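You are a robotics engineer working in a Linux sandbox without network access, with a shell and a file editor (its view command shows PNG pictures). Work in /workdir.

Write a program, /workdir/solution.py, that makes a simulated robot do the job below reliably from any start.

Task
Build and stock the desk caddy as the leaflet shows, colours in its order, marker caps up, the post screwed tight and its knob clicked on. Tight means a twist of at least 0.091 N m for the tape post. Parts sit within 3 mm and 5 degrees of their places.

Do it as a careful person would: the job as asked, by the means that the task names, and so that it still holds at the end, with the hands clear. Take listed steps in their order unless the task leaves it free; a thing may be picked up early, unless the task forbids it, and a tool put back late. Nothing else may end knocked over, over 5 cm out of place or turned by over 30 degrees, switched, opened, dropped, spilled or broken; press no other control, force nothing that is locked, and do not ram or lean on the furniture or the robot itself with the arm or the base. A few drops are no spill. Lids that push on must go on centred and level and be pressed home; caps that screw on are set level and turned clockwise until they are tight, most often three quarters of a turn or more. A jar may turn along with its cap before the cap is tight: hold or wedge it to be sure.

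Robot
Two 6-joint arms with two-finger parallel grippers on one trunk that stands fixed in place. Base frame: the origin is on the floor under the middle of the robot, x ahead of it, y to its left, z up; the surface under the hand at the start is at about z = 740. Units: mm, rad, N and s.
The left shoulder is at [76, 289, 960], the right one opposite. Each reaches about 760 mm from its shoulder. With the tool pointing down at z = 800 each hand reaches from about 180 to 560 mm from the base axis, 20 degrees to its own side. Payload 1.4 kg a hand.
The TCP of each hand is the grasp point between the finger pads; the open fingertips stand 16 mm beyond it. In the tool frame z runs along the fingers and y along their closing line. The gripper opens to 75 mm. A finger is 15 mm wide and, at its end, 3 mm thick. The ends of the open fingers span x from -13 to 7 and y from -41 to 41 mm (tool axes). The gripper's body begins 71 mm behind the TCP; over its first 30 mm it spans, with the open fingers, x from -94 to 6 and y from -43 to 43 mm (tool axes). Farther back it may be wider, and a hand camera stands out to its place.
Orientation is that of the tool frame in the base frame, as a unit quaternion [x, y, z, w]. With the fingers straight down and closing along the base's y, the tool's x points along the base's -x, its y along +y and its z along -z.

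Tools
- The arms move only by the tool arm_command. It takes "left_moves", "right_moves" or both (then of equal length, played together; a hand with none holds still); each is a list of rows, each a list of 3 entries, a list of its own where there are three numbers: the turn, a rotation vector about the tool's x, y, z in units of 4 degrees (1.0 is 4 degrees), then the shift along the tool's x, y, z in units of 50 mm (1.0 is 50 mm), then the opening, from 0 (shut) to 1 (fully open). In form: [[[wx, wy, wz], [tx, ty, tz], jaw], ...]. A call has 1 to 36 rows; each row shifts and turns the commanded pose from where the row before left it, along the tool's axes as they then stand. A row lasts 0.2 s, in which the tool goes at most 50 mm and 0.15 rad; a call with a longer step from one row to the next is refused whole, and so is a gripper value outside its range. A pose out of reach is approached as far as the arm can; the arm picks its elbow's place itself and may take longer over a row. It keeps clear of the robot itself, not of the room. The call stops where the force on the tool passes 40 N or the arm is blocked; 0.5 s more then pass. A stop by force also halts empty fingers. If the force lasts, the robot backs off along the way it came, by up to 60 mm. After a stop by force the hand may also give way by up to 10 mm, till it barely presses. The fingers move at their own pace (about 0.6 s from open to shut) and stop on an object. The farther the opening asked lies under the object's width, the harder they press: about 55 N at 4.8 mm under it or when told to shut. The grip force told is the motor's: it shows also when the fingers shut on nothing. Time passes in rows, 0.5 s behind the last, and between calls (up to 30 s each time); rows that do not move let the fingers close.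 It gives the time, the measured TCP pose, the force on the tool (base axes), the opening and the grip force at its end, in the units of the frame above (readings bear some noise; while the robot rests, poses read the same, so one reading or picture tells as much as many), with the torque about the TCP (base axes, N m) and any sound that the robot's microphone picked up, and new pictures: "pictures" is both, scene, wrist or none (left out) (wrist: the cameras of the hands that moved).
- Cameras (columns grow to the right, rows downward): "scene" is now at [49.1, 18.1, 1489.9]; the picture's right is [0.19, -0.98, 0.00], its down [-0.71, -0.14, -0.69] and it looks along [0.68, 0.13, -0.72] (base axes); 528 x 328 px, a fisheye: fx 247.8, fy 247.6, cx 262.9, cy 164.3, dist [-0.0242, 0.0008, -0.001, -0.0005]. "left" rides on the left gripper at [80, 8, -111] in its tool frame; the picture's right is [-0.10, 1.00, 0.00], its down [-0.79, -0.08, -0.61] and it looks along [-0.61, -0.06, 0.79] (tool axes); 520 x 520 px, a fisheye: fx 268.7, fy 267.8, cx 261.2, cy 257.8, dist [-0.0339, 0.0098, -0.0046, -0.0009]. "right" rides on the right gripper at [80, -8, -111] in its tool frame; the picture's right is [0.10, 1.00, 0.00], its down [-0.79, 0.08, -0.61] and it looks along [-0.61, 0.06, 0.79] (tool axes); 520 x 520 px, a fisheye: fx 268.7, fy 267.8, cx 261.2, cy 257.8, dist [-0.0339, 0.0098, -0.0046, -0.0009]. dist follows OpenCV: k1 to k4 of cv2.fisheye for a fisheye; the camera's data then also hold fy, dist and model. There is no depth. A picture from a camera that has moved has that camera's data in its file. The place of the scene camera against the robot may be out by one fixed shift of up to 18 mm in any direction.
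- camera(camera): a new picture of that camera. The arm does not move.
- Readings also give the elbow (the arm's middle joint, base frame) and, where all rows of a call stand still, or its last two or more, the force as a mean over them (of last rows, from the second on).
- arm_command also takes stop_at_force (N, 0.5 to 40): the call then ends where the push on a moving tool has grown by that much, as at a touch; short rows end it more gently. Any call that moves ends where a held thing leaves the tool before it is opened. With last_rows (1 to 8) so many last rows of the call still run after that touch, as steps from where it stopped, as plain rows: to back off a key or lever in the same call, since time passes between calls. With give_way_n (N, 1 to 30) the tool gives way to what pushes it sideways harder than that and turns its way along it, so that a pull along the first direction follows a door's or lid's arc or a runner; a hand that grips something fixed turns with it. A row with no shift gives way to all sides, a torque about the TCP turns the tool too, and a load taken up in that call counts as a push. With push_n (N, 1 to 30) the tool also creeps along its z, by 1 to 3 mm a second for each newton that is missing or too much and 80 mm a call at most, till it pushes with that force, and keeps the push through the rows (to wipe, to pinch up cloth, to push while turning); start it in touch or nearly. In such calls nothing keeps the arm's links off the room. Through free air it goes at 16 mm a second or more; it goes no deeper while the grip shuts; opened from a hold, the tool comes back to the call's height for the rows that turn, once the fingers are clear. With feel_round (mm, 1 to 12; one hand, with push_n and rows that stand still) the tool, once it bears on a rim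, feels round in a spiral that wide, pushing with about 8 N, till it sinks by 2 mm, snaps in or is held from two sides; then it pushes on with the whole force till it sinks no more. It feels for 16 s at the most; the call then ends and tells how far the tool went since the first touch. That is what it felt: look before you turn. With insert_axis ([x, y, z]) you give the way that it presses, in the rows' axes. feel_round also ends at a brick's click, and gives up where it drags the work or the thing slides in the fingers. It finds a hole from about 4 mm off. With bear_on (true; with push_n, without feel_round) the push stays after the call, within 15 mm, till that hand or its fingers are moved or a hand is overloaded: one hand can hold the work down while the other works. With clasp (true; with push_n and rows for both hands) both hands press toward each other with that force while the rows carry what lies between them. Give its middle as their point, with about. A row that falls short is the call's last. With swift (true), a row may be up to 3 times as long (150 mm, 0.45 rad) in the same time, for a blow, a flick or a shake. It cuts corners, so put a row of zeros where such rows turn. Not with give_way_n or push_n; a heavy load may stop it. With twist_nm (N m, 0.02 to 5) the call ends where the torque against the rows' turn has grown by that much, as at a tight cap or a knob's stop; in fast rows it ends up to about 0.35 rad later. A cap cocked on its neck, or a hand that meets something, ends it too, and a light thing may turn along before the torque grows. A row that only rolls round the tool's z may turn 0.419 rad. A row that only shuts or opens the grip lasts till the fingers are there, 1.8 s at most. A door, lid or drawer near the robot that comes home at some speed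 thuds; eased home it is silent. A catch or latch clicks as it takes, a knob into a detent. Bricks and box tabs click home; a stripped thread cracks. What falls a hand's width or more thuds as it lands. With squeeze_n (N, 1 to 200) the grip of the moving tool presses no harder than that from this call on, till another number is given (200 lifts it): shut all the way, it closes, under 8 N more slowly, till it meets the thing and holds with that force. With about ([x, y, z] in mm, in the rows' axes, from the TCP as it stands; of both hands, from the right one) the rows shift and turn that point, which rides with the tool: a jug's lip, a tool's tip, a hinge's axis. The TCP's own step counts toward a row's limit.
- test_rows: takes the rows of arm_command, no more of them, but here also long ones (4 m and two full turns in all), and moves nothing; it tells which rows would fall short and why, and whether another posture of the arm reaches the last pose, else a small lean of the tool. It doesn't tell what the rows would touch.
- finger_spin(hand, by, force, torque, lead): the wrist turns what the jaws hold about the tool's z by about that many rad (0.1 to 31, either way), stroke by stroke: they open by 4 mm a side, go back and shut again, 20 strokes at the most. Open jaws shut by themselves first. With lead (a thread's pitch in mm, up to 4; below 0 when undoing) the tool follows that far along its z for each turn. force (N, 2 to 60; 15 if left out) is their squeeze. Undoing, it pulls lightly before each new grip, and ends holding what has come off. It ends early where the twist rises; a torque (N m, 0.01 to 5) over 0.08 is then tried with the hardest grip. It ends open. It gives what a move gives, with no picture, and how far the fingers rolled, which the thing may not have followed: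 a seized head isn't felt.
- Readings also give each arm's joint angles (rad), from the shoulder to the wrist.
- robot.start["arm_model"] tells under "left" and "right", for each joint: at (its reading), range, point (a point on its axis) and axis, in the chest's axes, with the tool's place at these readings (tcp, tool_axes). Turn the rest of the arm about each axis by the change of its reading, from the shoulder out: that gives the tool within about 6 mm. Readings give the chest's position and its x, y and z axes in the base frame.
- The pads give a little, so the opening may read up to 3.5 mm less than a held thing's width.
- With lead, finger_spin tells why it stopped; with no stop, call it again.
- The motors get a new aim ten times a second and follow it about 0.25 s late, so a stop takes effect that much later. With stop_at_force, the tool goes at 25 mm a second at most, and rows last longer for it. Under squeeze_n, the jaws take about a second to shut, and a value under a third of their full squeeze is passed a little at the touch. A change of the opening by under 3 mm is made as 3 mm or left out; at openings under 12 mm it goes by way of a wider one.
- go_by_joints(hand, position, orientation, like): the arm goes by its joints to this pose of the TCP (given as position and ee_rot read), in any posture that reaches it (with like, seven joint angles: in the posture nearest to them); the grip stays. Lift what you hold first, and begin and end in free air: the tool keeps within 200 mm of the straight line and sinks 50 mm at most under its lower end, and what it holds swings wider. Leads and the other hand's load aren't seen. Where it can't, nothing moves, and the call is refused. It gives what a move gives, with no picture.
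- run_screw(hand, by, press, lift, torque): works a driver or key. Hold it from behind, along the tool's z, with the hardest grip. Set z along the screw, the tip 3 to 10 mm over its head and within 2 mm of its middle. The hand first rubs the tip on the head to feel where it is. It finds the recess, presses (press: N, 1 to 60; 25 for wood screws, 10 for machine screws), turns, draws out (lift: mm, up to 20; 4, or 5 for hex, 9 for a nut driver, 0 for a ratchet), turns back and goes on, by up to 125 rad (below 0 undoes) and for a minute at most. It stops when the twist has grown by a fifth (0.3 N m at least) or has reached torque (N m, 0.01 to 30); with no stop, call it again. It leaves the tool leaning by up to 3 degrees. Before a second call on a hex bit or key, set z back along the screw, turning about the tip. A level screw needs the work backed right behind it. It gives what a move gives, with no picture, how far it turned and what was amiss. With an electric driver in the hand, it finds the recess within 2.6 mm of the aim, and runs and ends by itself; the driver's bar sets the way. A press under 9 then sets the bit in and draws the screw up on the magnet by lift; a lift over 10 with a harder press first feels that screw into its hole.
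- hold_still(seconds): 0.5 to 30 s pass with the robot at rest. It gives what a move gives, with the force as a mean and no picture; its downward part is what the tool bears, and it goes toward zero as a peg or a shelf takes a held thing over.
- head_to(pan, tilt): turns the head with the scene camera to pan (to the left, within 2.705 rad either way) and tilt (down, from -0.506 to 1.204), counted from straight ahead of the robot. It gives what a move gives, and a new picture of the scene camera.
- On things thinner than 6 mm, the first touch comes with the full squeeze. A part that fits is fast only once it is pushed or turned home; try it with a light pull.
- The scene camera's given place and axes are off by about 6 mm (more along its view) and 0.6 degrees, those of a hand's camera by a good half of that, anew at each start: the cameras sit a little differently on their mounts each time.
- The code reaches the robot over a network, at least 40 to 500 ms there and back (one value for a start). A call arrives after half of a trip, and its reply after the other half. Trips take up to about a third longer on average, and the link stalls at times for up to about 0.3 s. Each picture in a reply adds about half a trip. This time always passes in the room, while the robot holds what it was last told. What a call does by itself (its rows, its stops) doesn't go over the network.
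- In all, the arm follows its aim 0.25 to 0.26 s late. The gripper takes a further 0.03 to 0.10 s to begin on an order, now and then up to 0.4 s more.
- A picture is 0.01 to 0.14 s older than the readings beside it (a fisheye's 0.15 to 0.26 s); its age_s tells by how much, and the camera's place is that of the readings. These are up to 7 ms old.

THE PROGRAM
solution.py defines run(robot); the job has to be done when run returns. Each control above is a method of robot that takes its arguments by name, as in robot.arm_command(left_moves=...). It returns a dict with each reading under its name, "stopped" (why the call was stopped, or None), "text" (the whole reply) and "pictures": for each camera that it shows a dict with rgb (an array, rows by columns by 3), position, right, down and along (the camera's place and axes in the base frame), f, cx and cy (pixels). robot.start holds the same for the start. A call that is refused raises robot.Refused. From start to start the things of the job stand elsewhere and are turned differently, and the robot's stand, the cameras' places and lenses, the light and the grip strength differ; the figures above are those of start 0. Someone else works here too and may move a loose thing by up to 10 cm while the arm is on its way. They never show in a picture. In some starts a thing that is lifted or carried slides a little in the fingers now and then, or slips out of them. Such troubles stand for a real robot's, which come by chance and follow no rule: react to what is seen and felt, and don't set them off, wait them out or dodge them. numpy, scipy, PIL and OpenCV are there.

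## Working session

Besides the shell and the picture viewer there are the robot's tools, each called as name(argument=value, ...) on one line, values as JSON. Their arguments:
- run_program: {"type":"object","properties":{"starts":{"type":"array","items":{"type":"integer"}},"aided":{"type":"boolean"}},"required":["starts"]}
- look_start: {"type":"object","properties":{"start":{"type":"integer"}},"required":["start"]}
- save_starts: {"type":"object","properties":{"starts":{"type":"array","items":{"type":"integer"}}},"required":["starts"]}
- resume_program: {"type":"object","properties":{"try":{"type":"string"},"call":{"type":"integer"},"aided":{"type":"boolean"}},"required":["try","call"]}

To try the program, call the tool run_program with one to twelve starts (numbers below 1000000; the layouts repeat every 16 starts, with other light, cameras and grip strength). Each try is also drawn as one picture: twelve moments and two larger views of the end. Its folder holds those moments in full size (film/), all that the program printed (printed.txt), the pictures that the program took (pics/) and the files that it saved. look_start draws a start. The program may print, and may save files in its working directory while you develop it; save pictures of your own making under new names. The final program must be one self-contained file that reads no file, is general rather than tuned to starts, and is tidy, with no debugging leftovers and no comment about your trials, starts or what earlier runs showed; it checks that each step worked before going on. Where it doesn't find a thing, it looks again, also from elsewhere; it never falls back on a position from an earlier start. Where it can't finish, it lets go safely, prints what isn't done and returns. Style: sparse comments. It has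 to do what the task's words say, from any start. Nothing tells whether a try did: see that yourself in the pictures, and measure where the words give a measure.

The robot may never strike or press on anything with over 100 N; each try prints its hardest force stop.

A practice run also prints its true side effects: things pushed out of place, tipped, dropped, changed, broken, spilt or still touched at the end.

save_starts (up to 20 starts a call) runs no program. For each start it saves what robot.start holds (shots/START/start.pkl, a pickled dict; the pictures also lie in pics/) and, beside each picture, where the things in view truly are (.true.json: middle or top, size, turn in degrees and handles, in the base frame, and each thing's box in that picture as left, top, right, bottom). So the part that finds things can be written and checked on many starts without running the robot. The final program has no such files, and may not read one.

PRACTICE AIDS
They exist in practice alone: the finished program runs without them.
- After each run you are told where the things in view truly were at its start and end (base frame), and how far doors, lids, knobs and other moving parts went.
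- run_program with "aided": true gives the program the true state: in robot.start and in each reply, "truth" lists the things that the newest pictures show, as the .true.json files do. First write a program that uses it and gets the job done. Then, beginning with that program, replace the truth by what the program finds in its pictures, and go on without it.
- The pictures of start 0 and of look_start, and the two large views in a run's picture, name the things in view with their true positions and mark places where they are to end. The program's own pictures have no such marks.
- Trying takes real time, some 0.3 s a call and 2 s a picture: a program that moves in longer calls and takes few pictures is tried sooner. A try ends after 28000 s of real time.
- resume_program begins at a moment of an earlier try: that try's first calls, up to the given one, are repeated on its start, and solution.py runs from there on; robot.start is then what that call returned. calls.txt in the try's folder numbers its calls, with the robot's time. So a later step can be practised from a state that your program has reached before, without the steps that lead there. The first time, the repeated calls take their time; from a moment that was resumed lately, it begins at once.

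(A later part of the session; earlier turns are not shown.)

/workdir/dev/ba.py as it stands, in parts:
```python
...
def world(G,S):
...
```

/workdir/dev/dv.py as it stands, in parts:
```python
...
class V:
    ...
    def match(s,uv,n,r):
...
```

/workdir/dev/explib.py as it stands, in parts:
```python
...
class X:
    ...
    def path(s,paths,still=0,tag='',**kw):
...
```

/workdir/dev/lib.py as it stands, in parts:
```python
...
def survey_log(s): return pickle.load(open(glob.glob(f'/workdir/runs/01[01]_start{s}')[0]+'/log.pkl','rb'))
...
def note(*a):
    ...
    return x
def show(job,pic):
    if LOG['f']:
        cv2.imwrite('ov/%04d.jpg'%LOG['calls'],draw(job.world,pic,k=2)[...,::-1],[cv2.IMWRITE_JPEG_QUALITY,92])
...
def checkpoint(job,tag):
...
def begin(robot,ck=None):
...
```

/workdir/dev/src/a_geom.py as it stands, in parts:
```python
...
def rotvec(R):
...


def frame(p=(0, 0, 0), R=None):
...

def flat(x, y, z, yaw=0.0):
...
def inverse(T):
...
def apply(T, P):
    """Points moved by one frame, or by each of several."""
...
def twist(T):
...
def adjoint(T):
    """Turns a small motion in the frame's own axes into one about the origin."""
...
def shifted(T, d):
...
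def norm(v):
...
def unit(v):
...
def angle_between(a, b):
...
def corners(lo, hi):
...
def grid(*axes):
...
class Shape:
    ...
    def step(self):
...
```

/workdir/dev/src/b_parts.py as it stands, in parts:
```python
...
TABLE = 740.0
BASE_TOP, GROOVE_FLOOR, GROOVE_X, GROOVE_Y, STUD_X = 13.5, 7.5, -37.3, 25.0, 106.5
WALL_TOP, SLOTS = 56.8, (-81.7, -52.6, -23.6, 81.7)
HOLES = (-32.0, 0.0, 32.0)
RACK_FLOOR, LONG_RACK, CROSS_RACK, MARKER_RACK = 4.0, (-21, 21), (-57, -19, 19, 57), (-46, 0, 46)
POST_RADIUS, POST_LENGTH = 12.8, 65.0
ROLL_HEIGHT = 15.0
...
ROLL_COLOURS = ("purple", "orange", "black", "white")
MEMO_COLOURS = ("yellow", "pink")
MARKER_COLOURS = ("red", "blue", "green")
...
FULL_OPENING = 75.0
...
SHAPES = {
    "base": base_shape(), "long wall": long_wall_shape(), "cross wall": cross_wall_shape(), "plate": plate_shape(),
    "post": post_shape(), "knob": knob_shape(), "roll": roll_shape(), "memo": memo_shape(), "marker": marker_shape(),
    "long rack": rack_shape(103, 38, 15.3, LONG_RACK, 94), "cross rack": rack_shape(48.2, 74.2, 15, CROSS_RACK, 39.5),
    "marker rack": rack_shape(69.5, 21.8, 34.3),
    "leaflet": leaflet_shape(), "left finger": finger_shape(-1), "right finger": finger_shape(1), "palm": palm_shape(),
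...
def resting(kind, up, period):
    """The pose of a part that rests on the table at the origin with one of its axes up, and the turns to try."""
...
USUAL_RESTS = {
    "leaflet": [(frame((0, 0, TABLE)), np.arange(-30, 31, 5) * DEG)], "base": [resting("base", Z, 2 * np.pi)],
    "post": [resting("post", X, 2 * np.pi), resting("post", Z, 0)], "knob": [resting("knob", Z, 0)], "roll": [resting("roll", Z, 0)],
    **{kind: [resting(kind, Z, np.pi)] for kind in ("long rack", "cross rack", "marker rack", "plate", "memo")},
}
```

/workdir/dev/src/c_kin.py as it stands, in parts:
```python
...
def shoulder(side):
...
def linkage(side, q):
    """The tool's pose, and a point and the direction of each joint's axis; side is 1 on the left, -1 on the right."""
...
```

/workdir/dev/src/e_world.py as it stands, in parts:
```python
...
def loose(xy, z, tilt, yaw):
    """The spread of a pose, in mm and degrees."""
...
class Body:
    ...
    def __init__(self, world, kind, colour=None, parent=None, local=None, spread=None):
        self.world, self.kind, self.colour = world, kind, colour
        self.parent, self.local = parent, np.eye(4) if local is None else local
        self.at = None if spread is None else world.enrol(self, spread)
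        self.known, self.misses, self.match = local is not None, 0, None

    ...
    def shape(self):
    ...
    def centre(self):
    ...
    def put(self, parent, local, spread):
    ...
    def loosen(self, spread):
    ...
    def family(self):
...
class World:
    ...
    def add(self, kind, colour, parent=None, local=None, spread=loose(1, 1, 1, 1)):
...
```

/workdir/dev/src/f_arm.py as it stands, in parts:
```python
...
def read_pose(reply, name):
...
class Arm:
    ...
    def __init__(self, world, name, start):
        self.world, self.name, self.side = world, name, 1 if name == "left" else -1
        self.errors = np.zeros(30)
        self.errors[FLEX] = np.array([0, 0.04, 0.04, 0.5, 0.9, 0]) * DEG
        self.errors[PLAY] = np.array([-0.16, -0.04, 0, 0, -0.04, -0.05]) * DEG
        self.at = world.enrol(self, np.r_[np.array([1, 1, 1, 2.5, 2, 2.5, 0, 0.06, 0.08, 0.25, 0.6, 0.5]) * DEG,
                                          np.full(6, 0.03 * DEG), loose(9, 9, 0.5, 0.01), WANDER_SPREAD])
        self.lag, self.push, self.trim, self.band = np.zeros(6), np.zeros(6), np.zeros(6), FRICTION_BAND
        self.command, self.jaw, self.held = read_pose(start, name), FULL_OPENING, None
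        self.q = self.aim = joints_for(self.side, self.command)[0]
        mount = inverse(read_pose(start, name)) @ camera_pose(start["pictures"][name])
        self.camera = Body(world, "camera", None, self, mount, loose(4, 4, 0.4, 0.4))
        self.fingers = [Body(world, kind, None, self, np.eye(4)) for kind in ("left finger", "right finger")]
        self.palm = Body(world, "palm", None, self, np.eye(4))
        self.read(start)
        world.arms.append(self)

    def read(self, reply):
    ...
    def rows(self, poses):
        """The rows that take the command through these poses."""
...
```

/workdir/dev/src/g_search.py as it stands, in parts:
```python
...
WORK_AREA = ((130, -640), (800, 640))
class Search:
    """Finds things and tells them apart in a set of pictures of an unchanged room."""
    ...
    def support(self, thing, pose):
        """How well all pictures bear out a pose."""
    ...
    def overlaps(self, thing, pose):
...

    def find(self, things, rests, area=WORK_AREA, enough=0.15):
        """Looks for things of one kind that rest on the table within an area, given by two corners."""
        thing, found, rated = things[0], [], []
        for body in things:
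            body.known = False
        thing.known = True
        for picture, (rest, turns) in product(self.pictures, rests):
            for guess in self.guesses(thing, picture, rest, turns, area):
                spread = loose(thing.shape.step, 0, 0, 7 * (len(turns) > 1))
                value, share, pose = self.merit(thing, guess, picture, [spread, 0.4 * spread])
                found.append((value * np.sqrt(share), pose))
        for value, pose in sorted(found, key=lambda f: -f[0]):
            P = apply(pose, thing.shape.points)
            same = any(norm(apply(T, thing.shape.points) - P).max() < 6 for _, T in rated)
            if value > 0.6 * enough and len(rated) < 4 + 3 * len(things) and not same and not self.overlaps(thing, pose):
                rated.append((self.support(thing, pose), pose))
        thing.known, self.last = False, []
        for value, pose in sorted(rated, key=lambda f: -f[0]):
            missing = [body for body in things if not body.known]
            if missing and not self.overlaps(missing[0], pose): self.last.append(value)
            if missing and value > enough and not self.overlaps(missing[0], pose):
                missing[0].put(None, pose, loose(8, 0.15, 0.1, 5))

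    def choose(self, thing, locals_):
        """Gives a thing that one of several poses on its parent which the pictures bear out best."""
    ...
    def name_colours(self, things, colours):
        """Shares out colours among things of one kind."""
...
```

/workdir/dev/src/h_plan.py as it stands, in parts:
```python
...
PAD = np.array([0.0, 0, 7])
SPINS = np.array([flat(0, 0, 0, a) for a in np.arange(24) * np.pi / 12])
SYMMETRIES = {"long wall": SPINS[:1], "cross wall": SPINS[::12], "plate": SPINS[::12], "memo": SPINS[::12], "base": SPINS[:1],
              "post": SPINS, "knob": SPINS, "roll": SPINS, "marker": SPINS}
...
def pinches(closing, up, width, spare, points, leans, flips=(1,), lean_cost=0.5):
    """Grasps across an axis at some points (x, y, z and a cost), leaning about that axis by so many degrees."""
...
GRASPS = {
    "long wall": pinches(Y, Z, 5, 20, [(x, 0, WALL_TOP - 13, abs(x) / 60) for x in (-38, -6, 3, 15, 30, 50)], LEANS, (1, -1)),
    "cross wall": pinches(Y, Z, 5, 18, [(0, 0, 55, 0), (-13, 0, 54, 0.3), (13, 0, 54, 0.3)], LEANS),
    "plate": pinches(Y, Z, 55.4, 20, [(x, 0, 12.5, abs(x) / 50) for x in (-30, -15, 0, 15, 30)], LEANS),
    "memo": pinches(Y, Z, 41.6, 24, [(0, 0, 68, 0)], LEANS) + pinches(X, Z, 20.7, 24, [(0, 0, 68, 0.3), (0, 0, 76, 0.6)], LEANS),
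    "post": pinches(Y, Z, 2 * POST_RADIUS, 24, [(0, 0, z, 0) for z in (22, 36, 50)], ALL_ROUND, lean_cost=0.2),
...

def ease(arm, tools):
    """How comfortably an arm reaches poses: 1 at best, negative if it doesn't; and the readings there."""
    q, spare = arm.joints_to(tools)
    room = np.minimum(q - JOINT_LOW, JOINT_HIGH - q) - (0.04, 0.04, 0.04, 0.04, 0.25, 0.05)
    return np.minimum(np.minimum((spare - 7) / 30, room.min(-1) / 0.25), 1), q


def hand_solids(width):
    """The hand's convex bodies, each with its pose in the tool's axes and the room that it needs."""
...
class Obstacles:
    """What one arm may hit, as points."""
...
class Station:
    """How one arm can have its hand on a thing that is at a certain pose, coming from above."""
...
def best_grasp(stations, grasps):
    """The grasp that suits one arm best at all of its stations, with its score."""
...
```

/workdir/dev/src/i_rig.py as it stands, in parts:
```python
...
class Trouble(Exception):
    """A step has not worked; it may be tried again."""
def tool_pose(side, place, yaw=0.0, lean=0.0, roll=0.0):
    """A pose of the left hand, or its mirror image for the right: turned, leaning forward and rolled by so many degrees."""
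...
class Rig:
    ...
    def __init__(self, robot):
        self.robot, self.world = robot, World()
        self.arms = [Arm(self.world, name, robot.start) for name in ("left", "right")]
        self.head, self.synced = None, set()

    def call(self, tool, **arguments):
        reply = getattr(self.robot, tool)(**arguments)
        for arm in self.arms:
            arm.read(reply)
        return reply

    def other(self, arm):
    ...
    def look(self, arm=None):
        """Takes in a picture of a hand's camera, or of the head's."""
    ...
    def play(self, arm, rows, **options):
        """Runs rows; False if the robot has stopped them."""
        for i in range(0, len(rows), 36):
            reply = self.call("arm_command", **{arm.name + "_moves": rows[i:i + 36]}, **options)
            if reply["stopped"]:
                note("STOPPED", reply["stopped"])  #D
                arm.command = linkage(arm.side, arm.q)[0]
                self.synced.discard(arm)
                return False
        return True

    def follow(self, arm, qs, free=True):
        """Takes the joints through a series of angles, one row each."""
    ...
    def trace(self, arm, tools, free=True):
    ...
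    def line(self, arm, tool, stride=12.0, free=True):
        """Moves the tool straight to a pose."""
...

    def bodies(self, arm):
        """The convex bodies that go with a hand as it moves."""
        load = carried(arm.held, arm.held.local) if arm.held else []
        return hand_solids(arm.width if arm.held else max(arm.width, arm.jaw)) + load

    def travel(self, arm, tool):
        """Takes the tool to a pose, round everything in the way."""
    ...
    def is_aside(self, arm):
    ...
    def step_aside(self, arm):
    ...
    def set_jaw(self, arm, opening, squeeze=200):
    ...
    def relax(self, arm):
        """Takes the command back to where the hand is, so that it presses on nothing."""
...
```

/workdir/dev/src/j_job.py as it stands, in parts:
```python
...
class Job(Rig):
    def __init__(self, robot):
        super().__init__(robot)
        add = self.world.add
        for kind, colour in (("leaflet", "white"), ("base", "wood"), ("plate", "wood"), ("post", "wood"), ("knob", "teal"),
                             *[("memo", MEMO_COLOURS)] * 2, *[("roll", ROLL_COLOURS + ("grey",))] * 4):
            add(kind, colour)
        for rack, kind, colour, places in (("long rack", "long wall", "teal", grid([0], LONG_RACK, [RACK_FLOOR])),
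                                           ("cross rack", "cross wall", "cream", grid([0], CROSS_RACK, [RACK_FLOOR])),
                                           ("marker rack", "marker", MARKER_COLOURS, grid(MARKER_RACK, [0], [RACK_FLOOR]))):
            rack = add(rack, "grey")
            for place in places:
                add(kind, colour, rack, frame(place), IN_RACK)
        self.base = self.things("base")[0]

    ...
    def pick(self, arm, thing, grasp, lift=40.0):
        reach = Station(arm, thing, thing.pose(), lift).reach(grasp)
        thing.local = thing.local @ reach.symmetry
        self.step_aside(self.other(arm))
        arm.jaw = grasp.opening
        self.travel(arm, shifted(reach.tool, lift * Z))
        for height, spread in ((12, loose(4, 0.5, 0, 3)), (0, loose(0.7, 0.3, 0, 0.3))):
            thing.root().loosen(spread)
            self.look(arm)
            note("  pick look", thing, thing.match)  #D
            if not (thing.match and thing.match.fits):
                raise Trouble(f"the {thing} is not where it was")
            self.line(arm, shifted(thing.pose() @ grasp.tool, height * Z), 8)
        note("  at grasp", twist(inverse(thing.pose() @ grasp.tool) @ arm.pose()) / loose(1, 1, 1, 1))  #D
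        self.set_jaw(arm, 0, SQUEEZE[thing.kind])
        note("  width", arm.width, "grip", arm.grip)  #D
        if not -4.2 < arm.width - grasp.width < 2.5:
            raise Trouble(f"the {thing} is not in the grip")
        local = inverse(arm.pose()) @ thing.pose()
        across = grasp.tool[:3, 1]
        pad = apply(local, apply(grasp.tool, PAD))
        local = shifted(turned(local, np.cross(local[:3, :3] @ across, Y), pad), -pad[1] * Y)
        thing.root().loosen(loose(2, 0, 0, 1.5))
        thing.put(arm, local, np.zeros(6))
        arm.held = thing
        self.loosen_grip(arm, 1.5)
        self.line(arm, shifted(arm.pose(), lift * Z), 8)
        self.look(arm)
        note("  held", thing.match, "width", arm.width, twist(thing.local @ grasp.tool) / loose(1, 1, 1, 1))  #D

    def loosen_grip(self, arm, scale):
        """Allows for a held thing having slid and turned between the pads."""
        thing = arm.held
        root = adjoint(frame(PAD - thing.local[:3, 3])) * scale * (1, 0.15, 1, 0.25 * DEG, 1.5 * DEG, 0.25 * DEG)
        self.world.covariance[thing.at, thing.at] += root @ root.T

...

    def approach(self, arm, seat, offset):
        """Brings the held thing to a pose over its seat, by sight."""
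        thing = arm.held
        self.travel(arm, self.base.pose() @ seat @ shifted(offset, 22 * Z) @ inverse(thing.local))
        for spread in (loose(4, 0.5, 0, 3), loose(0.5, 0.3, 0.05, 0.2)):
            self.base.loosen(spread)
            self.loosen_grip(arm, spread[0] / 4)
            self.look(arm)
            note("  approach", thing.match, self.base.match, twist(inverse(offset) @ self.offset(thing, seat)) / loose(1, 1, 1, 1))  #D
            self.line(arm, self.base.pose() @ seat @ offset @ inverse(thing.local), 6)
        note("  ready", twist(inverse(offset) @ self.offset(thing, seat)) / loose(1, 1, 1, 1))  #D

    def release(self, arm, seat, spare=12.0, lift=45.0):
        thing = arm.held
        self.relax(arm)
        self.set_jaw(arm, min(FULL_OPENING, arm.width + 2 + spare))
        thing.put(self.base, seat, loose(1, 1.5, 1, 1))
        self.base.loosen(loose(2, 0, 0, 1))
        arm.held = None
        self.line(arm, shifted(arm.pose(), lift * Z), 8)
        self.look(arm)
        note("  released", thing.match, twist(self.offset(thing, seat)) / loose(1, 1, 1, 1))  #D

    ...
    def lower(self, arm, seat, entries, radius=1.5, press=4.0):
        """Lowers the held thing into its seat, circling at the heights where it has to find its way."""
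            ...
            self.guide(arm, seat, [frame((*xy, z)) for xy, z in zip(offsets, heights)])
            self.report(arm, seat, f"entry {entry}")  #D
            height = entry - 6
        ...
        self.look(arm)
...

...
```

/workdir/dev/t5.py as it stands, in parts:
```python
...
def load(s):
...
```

look_start(start=14)

```text
clock: 0.0
left_position: [355.2, 177.0, 958.0]
left_ee_rot: [0.001, 1.0, 0.003, 0.005]
left_force: [-0.9, 0.8, -0.7]
left_wrist_torque: [0.01, 0.02, 0.02]
left_gripper_width: 75.0
left_grip_force: 0.0
left_joint angles: [0.353, 0.335, 0.0, 1.517, 1.281, 1.58, 0.351]
left_elbow: [160.0, 263.2, 1208.9]
right_position: [282.7, -435.3, 955.9]
right_ee_rot: [0.001, 1.0, -0.003, -0.004]
right_force: [-0.5, 0.3, 1.3]
right_wrist_torque: [-0.04, 0.01, -0.01]
right_gripper_width: 75.0
right_grip_force: 0.2
right_joint angles: [-0.466, 0.113, 0.0, 1.803, 1.232, 1.58, -0.463]
right_elbow: [104.8, -322.1, 1222.1]
chest position: [0.1, 0.1, 960.0]
chest axes: [[1.0, 0.0004, 0.0], [-0.0004, 1.0, 0.0], [0.0, 0.0, 1.0]]
head pan, tilt: [0.384, 1.138]
pictures: runs/015_start14/pics/000_scene.png, runs/015_start14/pics/000_right.png, runs/015_start14/pics/000_left.png
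```

View /workdir/runs/015_start14/pics/000_scene.png

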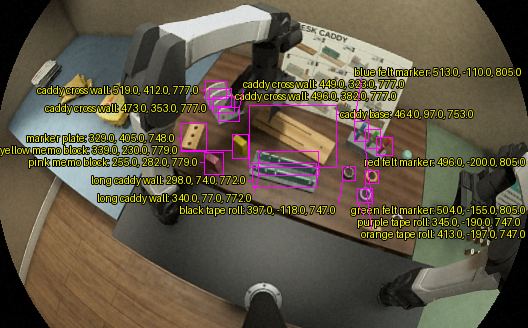

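View /workdir/runs/015_start14/pics/000_left.png

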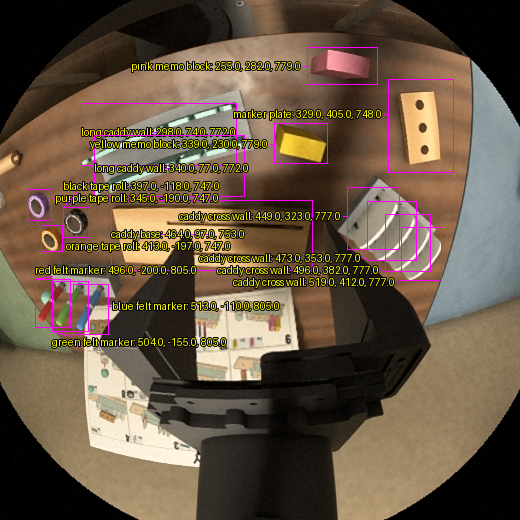

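```bash
cd /workdir/dev; python - <<'E'
from lib import *
L=survey_log(30)
r=L[3][2]
print({k:(v if k not in('pictures','truth','text') else '...') for k,v in r.items()}); print(r['text'])
for s in range(16):
    print(s,' '.join('%s(%d,%d)'%(k.replace(' ','')[:5],*l[:2,3]) for k,c,kn,p,l in pickle.load(open(f'../tmp/lay{s}.pkl','rb')) if p is None and k in('base','post','knob','leaflet','marker rack')))
E
cat ../runs/014*/printed.txt | head; tail -5 ../runs/014*/calls.txt
```

```text
{'stopped': None, 'text': '...', 'clock': 8.7, 'left_position': [466.9, 401.7, 961.5], 'left_ee_rot': [0.137, 0.969, -0.105, 0.175], 'left_force': [-3.8, -0.6, -1.0], 'left_mean force': [-5.19, -1.64, -1.97], 'left_wrist_torque': [0.01, 0.06, 0.06], 'left_gripper_width': 75.1, 'left_grip_force': 0.1, 'left_joint angles': [-0.326, 0.506, 0.0, 1.26, 1.147, 1.225, -0.569], 'left_elbow': [199.9, 347.0, 1191.1], 'right_position': [465.7, -400.2, 963.3], 'right_ee_rot': [-0.137, 0.969, 0.107, 0.178], 'right_force': [-6.1, 1.2, -1.0], 'right_mean force': [-7.07, 2.08, -2.44], 'right_wrist_torque': [-0.04, 0.0, -0.05], 'right_gripper_width': 75.1, 'right_grip_force': 0.1, 'right_joint angles': [-0.326, 0.494, 0.0, 1.272, 1.141, 1.22, -0.565], 'right_elbow': [198.1, -345.9, 1192.0], "left joints allow a turn about the tool's z of": [1.396, -2.793], "right joints allow a turn about the tool's z of": [2.793, -1.396], 'chest position': [-0.1, 0.0, 959.9], 'chest axes': [[1.0, 0.0, 0.0], [0.0, 1.0, 0.0], [0.0, 0.0, 1.0]], 'head pan, tilt': [0.0, 1.049], 'truth': '...', 'pictures': '...'}
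clock: 8.7
left_position: [466.9, 401.7, 961.5]
left_ee_rot: [0.137, 0.969, -0.105, 0.175]
left_force: [-3.8, -0.6, -1.0]
left_mean force: [-5.19, -1.64, -1.97]
left_wrist_torque: [0.01, 0.06, 0.06]
left_gripper_width: 75.1
left_grip_force: 0.1
left_joint angles: [-0.326, 0.506, 0.0, 1.26, 1.147, 1.225, -0.569]
left_elbow: [199.9, 347.0, 1191.1]
right_position: [465.7, -400.2, 963.3]
right_ee_rot: [-0.137, 0.969, 0.107, 0.178]
right_force: [-6.1, 1.2, -1.0]
right_mean force: [-7.07, 2.08, -2.44]
right_wrist_torque: [-0.04, 0.0, -0.05]
right_gripper_width: 75.1
right_grip_force: 0.1
right_joint angles: [-0.326, 0.494, 0.0, 1.272, 1.141, 1.22, -0.565]
right_elbow: [198.1, -345.9, 1192.0]
left joints allow a turn about the tool's z of: [1.396, -2.793]
right joints allow a turn about the tool's z of: [2.793, -1.396]
chest position: [-0.1, 0.0, 959.9]
chest axes: [[1.0, 0.0, 0.0], [0.0, 1.0, 0.0], [0.0, 0.0, 1.0]]
head pan, tilt: [0.0, 1.049]
0 leafl(548,-47) base(425,-28) marke(502,-320) knob(255,-232) post(517,-169)
1 leafl(632,-7) base(476,-1) marke(569,-289) knob(401,-272) post(558,-170)
2 leafl(517,-103) base(414,-140) marke(430,-388) knob(356,-392) post(350,-462)
3 leafl(641,42) base(537,79) marke(569,-159) knob(330,-233) post(410,-335)
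4 leafl(580,46) base(474,18) marke(505,-222) knob(306,-278) post(281,-380)
5 leafl(614,-12) base(503,41) marke(434,-213) knob(239,-417) post(352,-95)
6 leafl(579,51) base(494,93) marke(536,-176) knob(366,-301) post(438,-212)
7 leafl(621,-39) base(537,-75) marke(535,-316) knob(441,-482) post(607,-427)
8 leafl(540,17) base(428,-30) marke(435,-263) knob(240,-390) post(605,-272)
9 leafl(595,46) base(511,110) marke(522,-205) knob(578,-345) post(201,-304)
10 leafl(533,-17) base(443,45) marke(432,-276) knob(258,-199) post(351,-327)
11 leafl(628,-90) base(531,-19) marke(538,-337) knob(676,-449) post(382,-130)
12 leafl(589,94) base(477,122) marke(527,-160) knob(543,-289) post(229,93)
13 leafl(589,7) base(479,-26) marke(507,-260) knob(315,-387) post(424,-252)
14 leafl(587,-7) base(466,94) marke(508,-161) knob(556,-333) post(245,-272)
15 leafl(523,51) base(425,73) marke(435,-185) knob(349,-347) post(513,-295)
165 375.8 s arm_command
166 376.9 s arm_command
167 378.2 s arm_command
168 380.5 s arm_command
169 381.3 s arm_command
```

```bash
cd /workdir/dev/src; git --version 2>/dev/null; mkdir -p ../old; cp j_job.py ../old/j_job_v1.py; rm j_job.py
python - <<'E'
import re
p='i_rig.py'; s=open(p).read()
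s=s.replace('''        self.head, self.synced = None, set()

    def call(self, tool, **arguments):
        reply = getattr(self.robot, tool)(**arguments)
        for arm in self.arms:
            arm.read(reply)
        return reply
''','''        self.head, self.synced, self.sounds = None, set(), []

    def call(self, tool, **arguments):
        reply = getattr(self.robot, tool)(**arguments)
        odd(tool, reply)  #D
        for arm in self.arms:
            arm.read(reply)
        if reply["stopped"]:
            for arm in self.arms:
                if arm.name + "_moves" in arguments:
                    arm.command = linkage(arm.side, arm.q)[0]
                    self.synced.discard(arm)
        for arm in self.arms:
            if arm.held and (arm.width < arm.grasp.width / 2 - 1 or "left the tool" in str(reply["stopped"]) and arm.name + "_moves" in arguments):
                thing, arm.held = arm.held, None
                thing.parent, thing.local, thing.known = None, thing.pose(), False
                raise Trouble(f"the {thing} has slipped out of the hand")
        return reply
''')
s=s.replace('''            reply = self.call("arm_command", **{arm.name + "_moves": rows[i:i + 36]}, **options)
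            if reply["stopped"]:
                note("STOPPED", reply["stopped"])  #D
                arm.command = linkage(arm.side, arm.q)[0]
                self.synced.discard(arm)
                return False
''','''            if self.call("arm_command", **{arm.name + "_moves": rows[i:i + 36]}, **options)["stopped"]:
                return False
''')
s=s.replace('''    def bodies(self, arm):''','''    def settle(self, arm, tool, tolerance=1.3):
        for _ in range(3):
            if not self.line(arm, tool, 8):
                raise Trouble(f"the {arm.name} hand has met something")
            if norm(arm.pose()[:3, 3] - tool[:3, 3]) < tolerance:
                break

    def bodies(self, arm):''')
open(p,'w').write(s)
p='f_arm.py'; s=open(p).read()
s=s.replace("self.command, self.jaw, self.held = read_pose(start, name), FULL_OPENING, None","self.command, self.jaw, self.held, self.grasp = read_pose(start, name), FULL_OPENING, None, None")
open(p,'w').write(s)
p='../lib.py'; s=open(p).read()
s=s.replace("def show(job,pic):",'''SEEN=set()
def odd(tool,r):
    new=[k for k in r if not k.startswith(('left','right','chest','head')) and k not in('stopped','text','clock','pictures','truth')]
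    if new: note('ODD',{k:r[k] for k in new})
    if r['stopped']: note('STOPPED',r['stopped'])
def show(job,pic):''')
open(p,'w').write(s)
p='b_parts.py'; s=open(p).read()
s+='''OTHER_RESTS = {
    "long wall": [resting("long wall", up, 2 * np.pi) for up in (Y, -Y)], "cross wall": [resting("cross wall", Y, 2 * np.pi)],
    "plate": [resting("plate", -Z, np.pi), resting("plate", Y, 2 * np.pi)], "marker": [resting("marker", X, 2 * np.pi)],
    "knob": [resting("knob", X, 2 * np.pi)], "roll": [resting("roll", X, np.pi)], "memo": [resting("memo", up, np.pi) for up in (X, Y)],
}
'''
open(p,'w').write(s)
p='g_search.py'; s=open(p).read()
s=s.replace('''    def find(self, things, rests, area=WORK_AREA, enough=0.15):
        """Looks for things of one kind that rest on the table within an area, given by two corners."""
        thing, found, rated = things[0], [], []
''','''    def find(self, things, rests, area=WORK_AREA, poses=(), enough=0.15):
        """Looks for things of one kind that rest on the table within an area, given by two corners, or have one of some poses."""
        thing, found, rated = things[0], [], []
''')
s=s.replace('''        thing.known, self.last = False, []
''','''        rated += [(self.support(thing, pose), pose) for pose in poses if not self.overlaps(thing, pose)]
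        thing.known, self.last = False, []
''')
open(p,'w').write(s)
E
cat > j_lookout.py <<'E'
# ---------------------------------------------------------------- keeping track of things

SURVEY = (((340, 430, 960), 10, 0, 0), ((470, 400, 960), -15, 22, 10), ((440, 170, 990), 15, 20, -10), ((330, 170, 950), -35, 0, 0))
LANDMARKS = ("leaflet", "base", "long rack", "cross rack", "marker rack", "plate")
IN_RACK = loose(0.5, 0.1, 0.5, 0.3)
RACKS = {
    "long wall": ("long rack", "teal", grid([0], LONG_RACK, [RACK_FLOOR]), 11.3),
    "cross wall": ("cross rack", "cream", grid([0], CROSS_RACK, [RACK_FLOOR]), 11.0),
    "marker": ("marker rack", MARKER_COLOURS, grid(MARKER_RACK, [0], [RACK_FLOOR]), 30.3),
}


class Site(namedtuple("Site", "parent local entries")):
    """A place for a thing, on another or on the table, and the heights over it at which the thing has to find its way in."""

    def pose(self):
        return self.local if self.parent is None else self.parent.pose() @ self.local

    def turned(self, symmetry):
        return self._replace(local=self.local @ symmetry)

    def error(self, thing):
        """How far a thing is from here, in mm and degrees."""
        offsets = inverse(self.pose() @ SYMMETRIES[thing.kind]) @ thing.pose()
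        offset = offsets[np.argmax(offsets[:, 0, 0])]
        tilt = angle_between(offset[:3, 2], Z) if len(offsets) > 2 else norm(rotvec(offset[:3, :3]))
        return norm(apply(offset, thing.shape.centre) - thing.shape.centre), tilt / DEG

    def holds(self, thing, mm=3.0, degrees=5.0):
        return thing.known and np.all(np.less(self.error(thing), (mm, degrees)))


def sure(match):
    return match is not None and match.fits and match.colour > 0.08


class Lookout(Rig):
    def __init__(self, robot):
        super().__init__(robot)
        add, self.berths = self.world.add, {}
        for kind, colour in (("leaflet", "white"), ("base", "wood"), ("plate", "wood"), ("post", "wood"), ("knob", "teal"),
                             *[("memo", MEMO_COLOURS)] * 2, *[("roll", ROLL_COLOURS + ("grey",))] * 4):
            add(kind, colour)
        for kind, (rack, colour, places, depth) in RACKS.items():
            rack = add(rack, "grey")
            self.berths[kind] = [Site(rack, frame(place) @ turn, (depth,)) for place in places for turn in SPINS[::12 if kind == "long wall" else 24]]
            for place in places:
                add(kind, colour, rack, frame(place), IN_RACK)
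        self.base = self.things("base")[0]

    def things(self, kind, colour=None):
        return [thing for thing in self.world.things if thing.kind == kind and colour in (None, thing.colour)]

    def survey(self):
        for arm in self.arms:
            self.step_aside(arm)
        pictures = [self.look()]
        search = Search(self.world, pictures)
        for kind in LANDMARKS:
            search.find(self.things(kind), USUAL_RESTS[kind])
        self.world.look(pictures[0])
        for arm in self.arms:
            for view in SURVEY:
                self.travel(arm, tool_pose(arm.side, *view))
                pictures.append(self.look(arm))
            self.step_aside(arm)
        search = Search(self.world, pictures)
        for kind in LANDMARKS + ("memo", "knob", "post", "roll"):
            if not all(thing.known for thing in self.things(kind)):
                search.find(self.things(kind), USUAL_RESTS[kind])
        for wall in self.things("long wall"):
            search.choose(wall, [wall.local, wall.local @ SPINS[12]])
        for kind, colours in (("roll", ROLL_COLOURS), ("memo", MEMO_COLOURS), ("marker", MARKER_COLOURS)):
            search.name_colours([thing for thing in self.things(kind) if thing.known], colours)

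    def views(self, point, count):
        """Free hands, and poses in which their cameras see a place from different sides."""
        turns = np.array([tool_pose(1, (0, 0, 0), yaw, lean) for yaw in range(-180, 180, 20) for lean in (0, 20, 40)])
        options = []
        for arm in self.arms:
            if not arm.held:
                eye = arm.camera.local[:3, 3]
                tools = np.concatenate([shifted(turns, point - apply(turns, eye + far * unit((-0.3, 0, 0.95)))) for far in (270, 340)])
                eases, qs = ease(arm, tools)
                use = np.flatnonzero((eases > 0.1) & (tools[:, 2, 3] > TABLE + 140))
                gaps = Obstacles(arm, other_arm=False).gaps(qs[use], hand_solids(FULL_OPENING)) if len(use) else []
                options += [(eases[i] - norm(apply(tools[i], eye) - point) / 150, arm, tools[i], unit(apply(tools[i], eye) - point))
                            for i, gap in zip(use, gaps) if gap > 20]
        chosen = []
        for _ in range(count if options else 0):
            chosen.append(max(options, key=lambda o: o[0] + 3 * min((norm(o[3] - c[3]) for c in chosen), default=0)))
        return sorted([view[1:3] for view in chosen], key=lambda view: view[0].side)

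    def inspect(self, point, count=3):
        pictures = []
        for arm, tool in self.views(point, count):
            arm.jaw = FULL_OPENING
            self.travel(arm, tool)
            pictures.append(self.look(arm))
        return pictures

    def find_again(self, thing, sites=()):
        """Looks for a thing that is not where it was: first near there, then all over the table."""
        last = np.append(thing.centre()[:2], TABLE + 20)
        sites = [*sites, *self.berths.get(thing.kind, [])]
        rests = USUAL_RESTS.get(thing.kind, []) + OTHER_RESTS.get(thing.kind, [])
        pictures = []
        for points, area in (([last], (last[:2] - 150, last[:2] + 150)), (grid((300, 520), (-420, -140, 140, 420), [TABLE]), WORK_AREA)):
            for point in points:
                pictures += self.inspect(point, 3 if len(points) == 1 else 1)
            for arm in self.arms:
                self.step_aside(arm)
            pictures.append(self.look())
            search = Search(self.world, pictures)
            search.find([thing], rests, area, [site.pose() for site in sites if site.parent.known])
            note("find again", thing, np.array(search.last), thing.known and thing.pose()[:3])  #D
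            if thing.known:
                for site in sites:
                    if site.holds(thing):
                        thing.put(site.parent, site.local, loose(1, 1.5, 1.5, 1.5))
                return
        raise Trouble(f"the {thing} is nowhere to be seen")
E
cat > k_handler.py <<'E'
# ---------------------------------------------------------------- taking, carrying and setting down

SQUEEZE = {"long wall": 200, "cross wall": 200, "plate": 30, "post": 200, "knob": 200, "roll": 15, "memo": 15, "marker": 20}
SPARE, OVER, HOVER = 12.0, 4.0, 14.0
Plan = namedtuple("Plan", "score arm thing grasp stopover")


def circling(count, radius, per_turn=8):
    a = np.arange(count) * 2 * np.pi / per_turn
    return np.c_[np.cos(a), np.sin(a)] * np.reshape(radius, (-1, 1))


class Handler(Lookout):
    def lift_of(self, thing):
        """How far a thing has to be lifted to be free."""
        return 25 + (thing.site.entries[0] if thing.site and thing.parent is thing.site.parent else 0)

    def source(self, arm, thing):
        return Station(arm, thing, thing.pose(), self.lift_of(thing))

    def target(self, arm, thing, site):
        return Station(arm, thing, site.pose(), site.entries[0] + OVER + HOVER, SPARE)

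    def stopovers(self, thing):
        """Free places where a thing can stand to be taken anew, the best first."""
        obstacles = Obstacles(self.arms[0], thing.family(), other_arm=False).points
        spots = grid(np.arange(240, 520, 30), np.arange(-440, 441, 40))
        room = cKDTree(obstacles[obstacles[:, 2] < TABLE + 100, :2]).query(spots)[0] - norm(thing.shape.points[:, :2]).max()
        merit = np.minimum(room, 70) - 0.2 * np.abs(np.min([norm(spots - shoulder(side)[:2]) for side in (1, -1)], 0) - 320)
        sites = [site for site in self.berths.get(thing.kind, []) if not any(site.holds(t, 10, 200) for t in self.things(thing.kind))]
        for _ in range(8 * (thing.kind not in RACKS)):
            i = np.argmax(merit)
            if room[i] > 20:
                turns = np.arange(0, np.pi, np.pi / 4)[:1 if len(SYMMETRIES[thing.kind]) > 2 else 4]
                sites += [Site(None, flat(*spots[i], TABLE, turn), (0.0,)) for turn in turns]
            merit[norm(spots - spots[i]) < 90] = -np.inf
        return sites

    def plan(self, things, site, grasps):
        """The best way to get one of some like things to a site: in one go, or else by way of a stopover."""
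        loaded = [arm for arm in self.arms if arm.held in things]
        plans = []
        for arm, thing in product(self.arms, () if loaded else things):
            score, grasp = best_grasp([self.source(arm, thing), self.target(arm, thing, site)], grasps)
            plans.append(Plan(score, arm, thing, grasp, None))
        if not any(plan.grasp for plan in plans):
            for thing in [arm.held for arm in loaded] or things:
                sources, targets = [self.source(arm, thing) for arm in self.arms], [self.target(arm, thing, site) for arm in self.arms]
                for stopover in self.stopovers(thing):
                    onward = max(best_grasp([Station(t.arm, thing, stopover.pose(), 25 + stopover.entries[0]), t], grasps)[0] for t in targets)
                    for arm, source in zip(self.arms, sources):
                        if not loaded or arm.held:
                            stations = [self.target(arm, thing, stopover)] + [source] * (not loaded)
                            score, grasp = best_grasp(stations, [self.hold_of(arm)] if loaded else GRASPS[thing.kind])
                            plans.append(Plan(score + max(onward, -5), arm, thing, grasp, stopover))
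        plans = [plan for plan in plans if plan.grasp]
        if not plans:
            raise Trouble(f"no hand can bring the {things[0]}")
        return max(plans, key=lambda plan: plan.score)

    def hold_of(self, arm):
        return arm.grasp._replace(tool=inverse(arm.held.local))

    def fetch(self, things, site, grasps):
        """Gets one of some like things into a hand so that it can go to a site; gives the hand, and the site turned to suit it."""
        for _ in range(5):
            for arm in self.arms:
                if arm.held in things and any(arm.grasp is grasp for grasp in grasps):
                    reach = self.target(arm, arm.held, site).reach(self.hold_of(arm))
                    if reach:
                        return arm, site.turned(reach.symmetry)
            _, arm, thing, grasp, stopover = plan = self.plan(things, site, grasps)
            note("plan", thing, arm.name, plan.score, "lean", np.degrees(np.arccos(-grasp.tool[2, 2])), grasp.tool[:3, 3], stopover and stopover.pose()[:3, 3])  #D
            if not arm.held:
                self.pick(arm, thing, grasp)
            reach = stopover and self.target(arm, thing, stopover).reach(self.hold_of(arm))
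            if reach:
                self.lower(arm, stopover.turned(reach.symmetry))
                self.release(arm, stopover.turned(reach.symmetry))
        raise Trouble(f"the {things[0]} can't be had the right way")

    def sight(self, arm, thing, spread):
        """Checks in a new picture where a thing is."""
        root = thing.root()
        root.loosen(spread)
        picture = self.look(arm)
        if thing.match and not sure(thing.match):
            root.loosen(loose(10, 1, 0, 8))
            self.world.look(picture)
        note("  sight", thing, thing.match)  #D
        if not sure(thing.match):
            lost = thing if sure(root.match) else root
            lost.known = False
            raise Trouble(f"the {lost} is not where it was")

    def pick(self, arm, thing, grasp):
        lift = self.lift_of(thing)
        self.grab(arm, thing, grasp)
        self.line(arm, shifted(arm.pose(), lift * Z), 8)
        self.loosen_grip(arm, 1.5)
        self.look(arm)
        note("  held", thing.match, "width", arm.width, twist(thing.local @ grasp.tool) / loose(1, 1, 1, 1))  #D

    def grab(self, arm, thing, grasp, lift=None):
        reach = self.source(arm, thing).reach(grasp)
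        thing.local = thing.local @ reach.symmetry
        self.step_aside(self.other(arm))
        arm.jaw = grasp.opening
        self.travel(arm, shifted(reach.tool, max(32, self.lift_of(thing)) * Z))
        self.sight(arm, thing, loose(4, 0.5, 0, 3))
        self.line(arm, shifted(thing.pose() @ grasp.tool, 12 * Z), 8)
        self.sight(arm, thing, loose(0.7, 0.3, 0, 0.3))
        self.settle(arm, thing.pose() @ grasp.tool)
        note("  at grasp", twist(inverse(thing.pose() @ grasp.tool) @ arm.pose()) / loose(1, 1, 1, 1))  #D
        self.set_jaw(arm, 0, SQUEEZE[thing.kind])
        note("  width", arm.width, "grip", arm.grip)  #D
        if not -4.2 < arm.width - grasp.width < 2.5:
            self.set_jaw(arm, grasp.opening)
            thing.known = False
            raise Trouble(f"the {thing} is not in the grip")
        local = inverse(arm.pose()) @ thing.pose()
        pad = apply(local, apply(grasp.tool, PAD))
        local = shifted(turned(local, np.cross(local[:3, :3] @ grasp.tool[:3, 1], Y), pad), -pad[1] * Y)
        thing.root().loosen(loose(2, 0, 0, 1.5))
        thing.put(arm, local, np.zeros(6))
        arm.held, arm.grasp = thing, grasp

    def loosen_grip(self, arm, scale):
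        """Allows for a held thing having slid and turned between the pads."""
        thing = arm.held
        root = adjoint(frame(PAD - thing.local[:3, 3])) * scale * (1, 0.15, 1, 0.25 * DEG, 1.5 * DEG, 0.25 * DEG)
        self.world.covariance[thing.at, thing.at] += root @ root.T

    def offset(self, arm, site):
        """The pose of the held thing in the axes of its site."""
        return inverse(site.pose()) @ arm.held.pose()

    def guide(self, arm, site, offsets):
        """Moves the held thing through poses that are given in the axes of its site."""
        if not self.trace(arm, site.pose() @ np.array(offsets) @ inverse(arm.held.local), free=False):
            raise Trouble(f"the {arm.held} has met something")

    def approach(self, arm, site, offset):
        """Brings the held thing to a pose over its site, by sight."""
        thing = arm.held
        self.travel(arm, site.pose() @ shifted(offset, HOVER * Z) @ inverse(thing.local))
        for scale in (1, 0.15):
            self.loosen_grip(arm, 2 * scale)
            if site.parent:
                self.sight(arm, site.parent, scale * loose(4, 1, 0.1, 3))
            else:
                self.look(arm)
            note("  approach", thing.match, twist(inverse(offset) @ self.offset(arm, site)) / loose(1, 1, 1, 1), "grip", twist(thing.local @ arm.grasp.tool) / loose(1, 1, 1, 1))  #D
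            self.line(arm, site.pose() @ offset @ inverse(thing.local), 6)
        note("  ready", twist(inverse(offset) @ self.offset(arm, site)) / loose(1, 1, 1, 1))  #D

    def report(self, arm, site, tag):  #D
        note("  " + tag, twist(self.offset(arm, site)) / loose(1, 1, 1, 1), "force", arm.force)  #D

    def descend(self, arm, site, height):
        """Takes the held thing straight down to a height over its site, in stages; False if it is held up."""
        now = self.offset(arm, site)[2, 3]
        for stage in np.array_split(np.append(np.arange(now - 4, height, -4), height), int(abs(now - height) / 22) + 1):
            self.guide(arm, site, [frame(z * Z) for z in stage])
            if self.offset(arm, site)[2, 3] > max(stage[-1], 0) + 5:
                return False
        return True

    def enter(self, arm, site, entry):
        """Lowers the held thing past a height, circling so that it finds its way."""
        for radius, depth in ((1.3, 6), (2.5, 8), (3.5, 9)):
            offsets = circling(17, radius * np.sin(np.linspace(0.3, np.pi, 17)))
            self.guide(arm, site, [frame((*xy, z)) for xy, z in zip(offsets, np.linspace(entry + 2, entry - depth, 17))])
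            self.report(arm, site, f"entry {entry}")  #D
            if self.offset(arm, site)[2, 3] < entry - 2.5:
                return True
        return False

    def lower(self, arm, site, press=3.5):
        """Takes the held thing to a site and lowers it in."""
        self.approach(arm, site, frame((site.entries[0] + OVER) * Z))
        for entry in site.entries:
            if entry and not ((self.offset(arm, site)[2, 3] < entry + 6 or self.descend(arm, site, entry + 2)) and self.enter(arm, site, entry)):
                raise Trouble(f"the {arm.held} does not go in")
        self.descend(arm, site, -press)
        self.report(arm, site, "down")  #D

    def check_seat(self, arm, site):
        if site.parent:
            site.parent.loosen(loose(3, 0, 0, 1.5))
        self.loosen_grip(arm, 1.5)
        self.look(arm)
        self.report(arm, site, "seen")  #D
        if not site.holds(arm.held, 3.5, 4):
            raise Trouble(f"the {arm.held} does not sit right")

    def release(self, arm, site):
        thing = arm.held
        self.relax(arm)
        arm.held, thing.site = None, site
        thing.put(site.parent, site.local, loose(1, 1.5, 1, 1) if site.parent else loose(1, 0.15, 0.1, 1))
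        thing.root().loosen(loose(2, 0, 0, 1))
        self.set_jaw(arm, min(FULL_OPENING, arm.grasp.width + SPARE))
        self.line(arm, shifted(arm.pose(), 40 * Z), 8)
        self.sight(arm, thing, loose(0.5, 0, 0, 0.3))
        note("  released", twist(inverse(site.pose()) @ thing.pose()) / loose(1, 1, 1, 1))  #D

    def recover(self):
        """Takes the hands out of touch with whatever they were working on."""
        for arm in self.arms:
            if arm.pose()[2, 3] < TABLE + 210 and not self.is_aside(arm):
                self.relax(arm)
                low = apply(arm.held.pose(), arm.held.shape.points)[:, 2].min() if arm.held else arm.pose()[2, 3] - 16
                tools = np.array([shifted(arm.pose(), h * Z) for h in np.arange(0, max(TABLE + 100 - low, 20), 6)])
                self.trace(arm, tools[:1 + np.cumprod(ease(arm, tools[1:])[0] > -0.15).sum()], free=False)
E
cat > l_job.py <<'E'
# ---------------------------------------------------------------- the job

PLATE_X, PLATE_Z = GROOVE_X + (SLOTS[2] + SLOTS[3]) / 2, GROOVE_FLOOR + WALL_TOP - 6.3
Step = namedtuple("Step", "kind colour site insert")


class Job(Handler):
    def __init__(self, robot):
        super().__init__(robot)
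        self.placed = []

    def install(self, step):
        for attempt in range(8):
            try:
                things = [thing for thing in self.things(step.kind, step.colour) if thing not in self.placed]
                for thing in [self.base] + [t.root() for t in things] + things:
                    if not thing.known:
                        self.find_again(thing, [step.site] * (thing in things))
                grasps = SCREWING if step.kind == "post" else GRASPS[step.kind]
                arm, site = self.fetch(things, step.site, grasps)
                thing = arm.held
                step.insert(arm, site)
                self.release(arm, site)
                if not site.holds(thing):
                    raise Trouble(f"the {thing} does not sit right")
                self.placed.append(thing)
                return
            except Trouble as trouble:
                note("TROUBLE", trouble)  #D
                self.recover()
        raise Trouble(f"the {step.kind} is not in its place")

    def corner_first(self, arm, site):
        """Sets one corner of a long wall into its groove, slides it to the end and lets the rest follow."""
        depth = site.entries[0]
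        end = -np.sign(apply(inverse(arm.held.local), arm.camera.local[:3, 3])[0])

        def cornered(inward, aside, height, tilt):
            return shifted(turned(np.eye(4), end * tilt * DEG * Y, 93.5 * end * X), (-end * inward, aside, height))
        self.approach(arm, site, cornered(5, 0, depth + OVER, 3.5))
        self.guide(arm, site, [cornered(5, aside, height, 3.5) for height, aside in zip(np.linspace(depth + 3, -1, 20), 1.5 * np.sin(np.arange(20) * np.pi / 3))] + [cornered(5, 0, -1, 3.5)])
        self.report(arm, site, "corner")  #D
        self.guide(arm, site, [cornered(inward, 0, 0, 3.5) for inward in np.linspace(4, -2.5, 6)]
                   + [cornered(-2.5 + 2.5 * t, 0.8 * np.sin(8 * np.pi * t), -3 * t, 3.5 * (1 - t)) for t in np.linspace(0, 1, 25)])
        self.report(arm, site, "level")  #D
        self.check_seat(arm, site)

    def straight_in(self, arm, site):
        self.lower(arm, site)
        self.check_seat(arm, site)

    def screw_on(self, arm, site):
        pass

    def click_on(self, arm, site):
        pass

    def steps(self):
        def at(x, y, z, *entries, yaw=0.0):
            return Site(self.base, flat(x, y, z, yaw), entries)
        far_first = sorted((GROOVE_Y, -GROOVE_Y), key=lambda y: -apply(self.base.pose(), y * Y)[0])
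        steps = [Step("long wall", None, at(GROOVE_X, y, GROOVE_FLOOR, BASE_TOP - GROOVE_FLOOR), self.corner_first) for y in far_first]
        steps += [Step("cross wall", None, at(GROOVE_X + x, 0, BASE_TOP, 50.8, 25.6, yaw=np.pi / 2), self.straight_in) for x in SLOTS]
        steps += [Step("plate", None, at(PLATE_X, 0, PLATE_Z, 21.3, 12), self.straight_in), Step("post", None, at(STUD_X, 0, BASE_TOP, 12.5), self.screw_on)]
        for i, colour in enumerate(ROLL_COLOURS):
            above = POST_LENGTH - i * ROLL_HEIGHT
            steps.append(Step("roll", colour, at(STUD_X, 0, BASE_TOP + i * ROLL_HEIGHT, above + 10, above), self.straight_in))
        steps.append(Step("knob", None, at(STUD_X, 0, BASE_TOP + POST_LENGTH, 10), self.click_on))
        steps += [Step("memo", colour, at(GROOVE_X + (a + b) / 2, 0, BASE_TOP, 65.8), self.straight_in) for colour, a, b in zip(MEMO_COLOURS, SLOTS, SLOTS[1:])]
        return steps + [Step("marker", colour, at(PLATE_X + x, 0, BASE_TOP, 60.5), self.straight_in) for colour, x in zip(MARKER_COLOURS, HOLES)]
E
python - <<'E'
p='e_world.py'; s=open(p).read()
s=s.replace("self.known, self.misses, self.match = local is not None, 0, None","self.known, self.misses, self.match, self.site = local is not None, 0, None, None")
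open(p,'w').write(s)
p='h_plan.py'; s=open(p).read()
s=s.replace('''

def ease(arm''','''SCREWING = pinches(Y, Z, 2 * POST_RADIUS, 24, [(0, 0, 50, 0)], range(-40, 41, 10), lean_cost=1.5)


def ease(arm''').replace("}\nSCREWING","}\nSCREWING")
open(p,'w').write(s)
p='j_lookout.py'; s=open(p).read()
s=s.replace("                add(kind, colour, rack, frame(place), IN_RACK)","                add(kind, colour, rack, frame(place), IN_RACK).site = Site(rack, frame(place), (depth,))")
s=s.replace("                        thing.put(site.parent, site.local, loose(1, 1.5, 1.5, 1.5))","                        thing.put(site.parent, site.local, loose(1, 1.5, 1.5, 1.5))\n                        thing.site = site")
open(p,'w').write(s)
E
cat > /workdir/solution.py <<'E'
import sys; sys.path.insert(0,'/workdir/dev')
from lib import *
def run(robot):
    job,first=begin(robot)
    job.survey(); checkpoint(job,0)
    S=job.steps()
    for i in (0,1,2,3,4,5,6):
        job.install(S[i]); checkpoint(job,i+1)
    arm,site=job.fetch(job.things('post'),S[7].site,SCREWING)
    checkpoint(job,'held')
    job.approach(arm,site,frame(17*Z)); checkpoint(job,'over')
E
cd /workdir/dev; python -c "import lib"
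```

```text
(no output)
```

run_program(starts=[14])

```text
start 14: the program crashed; ended at 470 s after 210 calls; force stops 0; side effects: none; picture: runs/016_start14/film.png
truly, at the start (base frame, mm): caddy base middle [464.0, 97.0, 753.0], turned -101.0 degrees; long caddy wall middle [298.0, 74.0, 772.0], turned -85.0 degrees; long caddy wall middle [340.0, 77.0, 772.0], turned -85.0 degrees; caddy cross wall middle [519.0, 412.0, 777.0], turned -38.0 degrees; caddy cross wall middle [496.0, 382.0, 777.0], turned -38.0 degrees; caddy cross wall middle [473.0, 353.0, 777.0], turned -38.0 degrees; caddy cross wall middle [449.0, 323.0, 777.0], turned -38.0 degrees; marker plate middle [329.0, 405.0, 748.0], turned -171.0 degrees; red felt marker middle [496.0, -200.0, 805.0], turned -101.0 degrees; blue felt marker middle [513.0, -110.0, 805.0], turned -101.0 degrees; green felt marker middle [504.0, -155.0, 805.0], turned -101.0 degrees; yellow memo block middle [339.0, 230.0, 779.0], turned 161.0 degrees; pink memo block middle [255.0, 282.0, 779.0], turned 170.0 degrees; purple tape roll middle [345.0, -190.0, 747.0], turned 10.0 degrees; orange tape roll middle [413.0, -197.0, 747.0], turned -175.0 degrees; black tape roll middle [397.0, -118.0, 747.0], turned 152.0 degrees
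truly, at the end (base frame, mm): caddy base middle [464.0, 97.0, 753.0], turned -101.0 degrees; long caddy wall middle [448.0, 139.0, 775.0], turned -101.0 degrees; long caddy wall middle [497.0, 129.0, 776.0], turned -101.0 degrees; caddy cross wall middle [489.0, 213.0, 787.0], turned -11.0 degrees; caddy cross wall middle [483.0, 185.0, 787.0], turned -11.0 degrees; caddy cross wall middle [456.0, 54.0, 787.0], turned -11.0 degrees; marker plate middle [467.0, 105.0, 806.0], turned 79.0 degrees; red felt marker middle [496.0, -200.0, 805.0], turned -101.0 degrees; blue felt marker middle [513.0, -110.0, 805.0], turned -101.0 degrees; green felt marker middle [504.0, -155.0, 805.0], turned -101.0 degrees; purple tape roll middle [345.0, -190.0, 747.0], turned 10.0 degrees; orange tape roll middle [413.0, -197.0, 747.0], turned -175.0 degrees; black tape roll middle [397.0, -118.0, 747.0], turned 152.0 degrees; white tape roll middle [299.0, -321.0, 747.0], turned -110.0 degrees; tape post middle [248.0, -228.0, 753.0], turned 87.0 degrees; post knob middle [553.0, -325.0, 751.0], turned 82.0 degrees
Traceback (most recent call last):
  File "solution.py", line 9, in run
    arm,site=job.fetch(job.things('post'),S[7].site,SCREWING)
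             ~~~~~~~~~^^^^^^^^^^^^^^^^^^^^^^^^^^^^^^^^^^^^^^^
  File "/workdir/dev/src/k_handler.py", line 75, in fetch
    self.pick(arm, thing, grasp)
    ~~~~~~~~~^^^^^^^^^^^^^^^^^^^
  File "/workdir/dev/src/k_handler.py", line 98, in pick
    self.grab(arm, thing, grasp)
    ~~~~~~~~~^^^^^^^^^^^^^^^^^^^
  File "/workdir/dev/src/k_handler.py", line 110, in grab
    self.sight(arm, thing, loose(4, 0.5, 0, 3))
    ~~~~~~~~~~^^^^^^^^^^^^^^^^^^^^^^^^^^^^^^^^^
  File "/workdir/dev/src/k_handler.py", line 94, in sight
    raise Trouble(f"the {lost} is not where it was")
lib.Trouble: the post is not where it was
```

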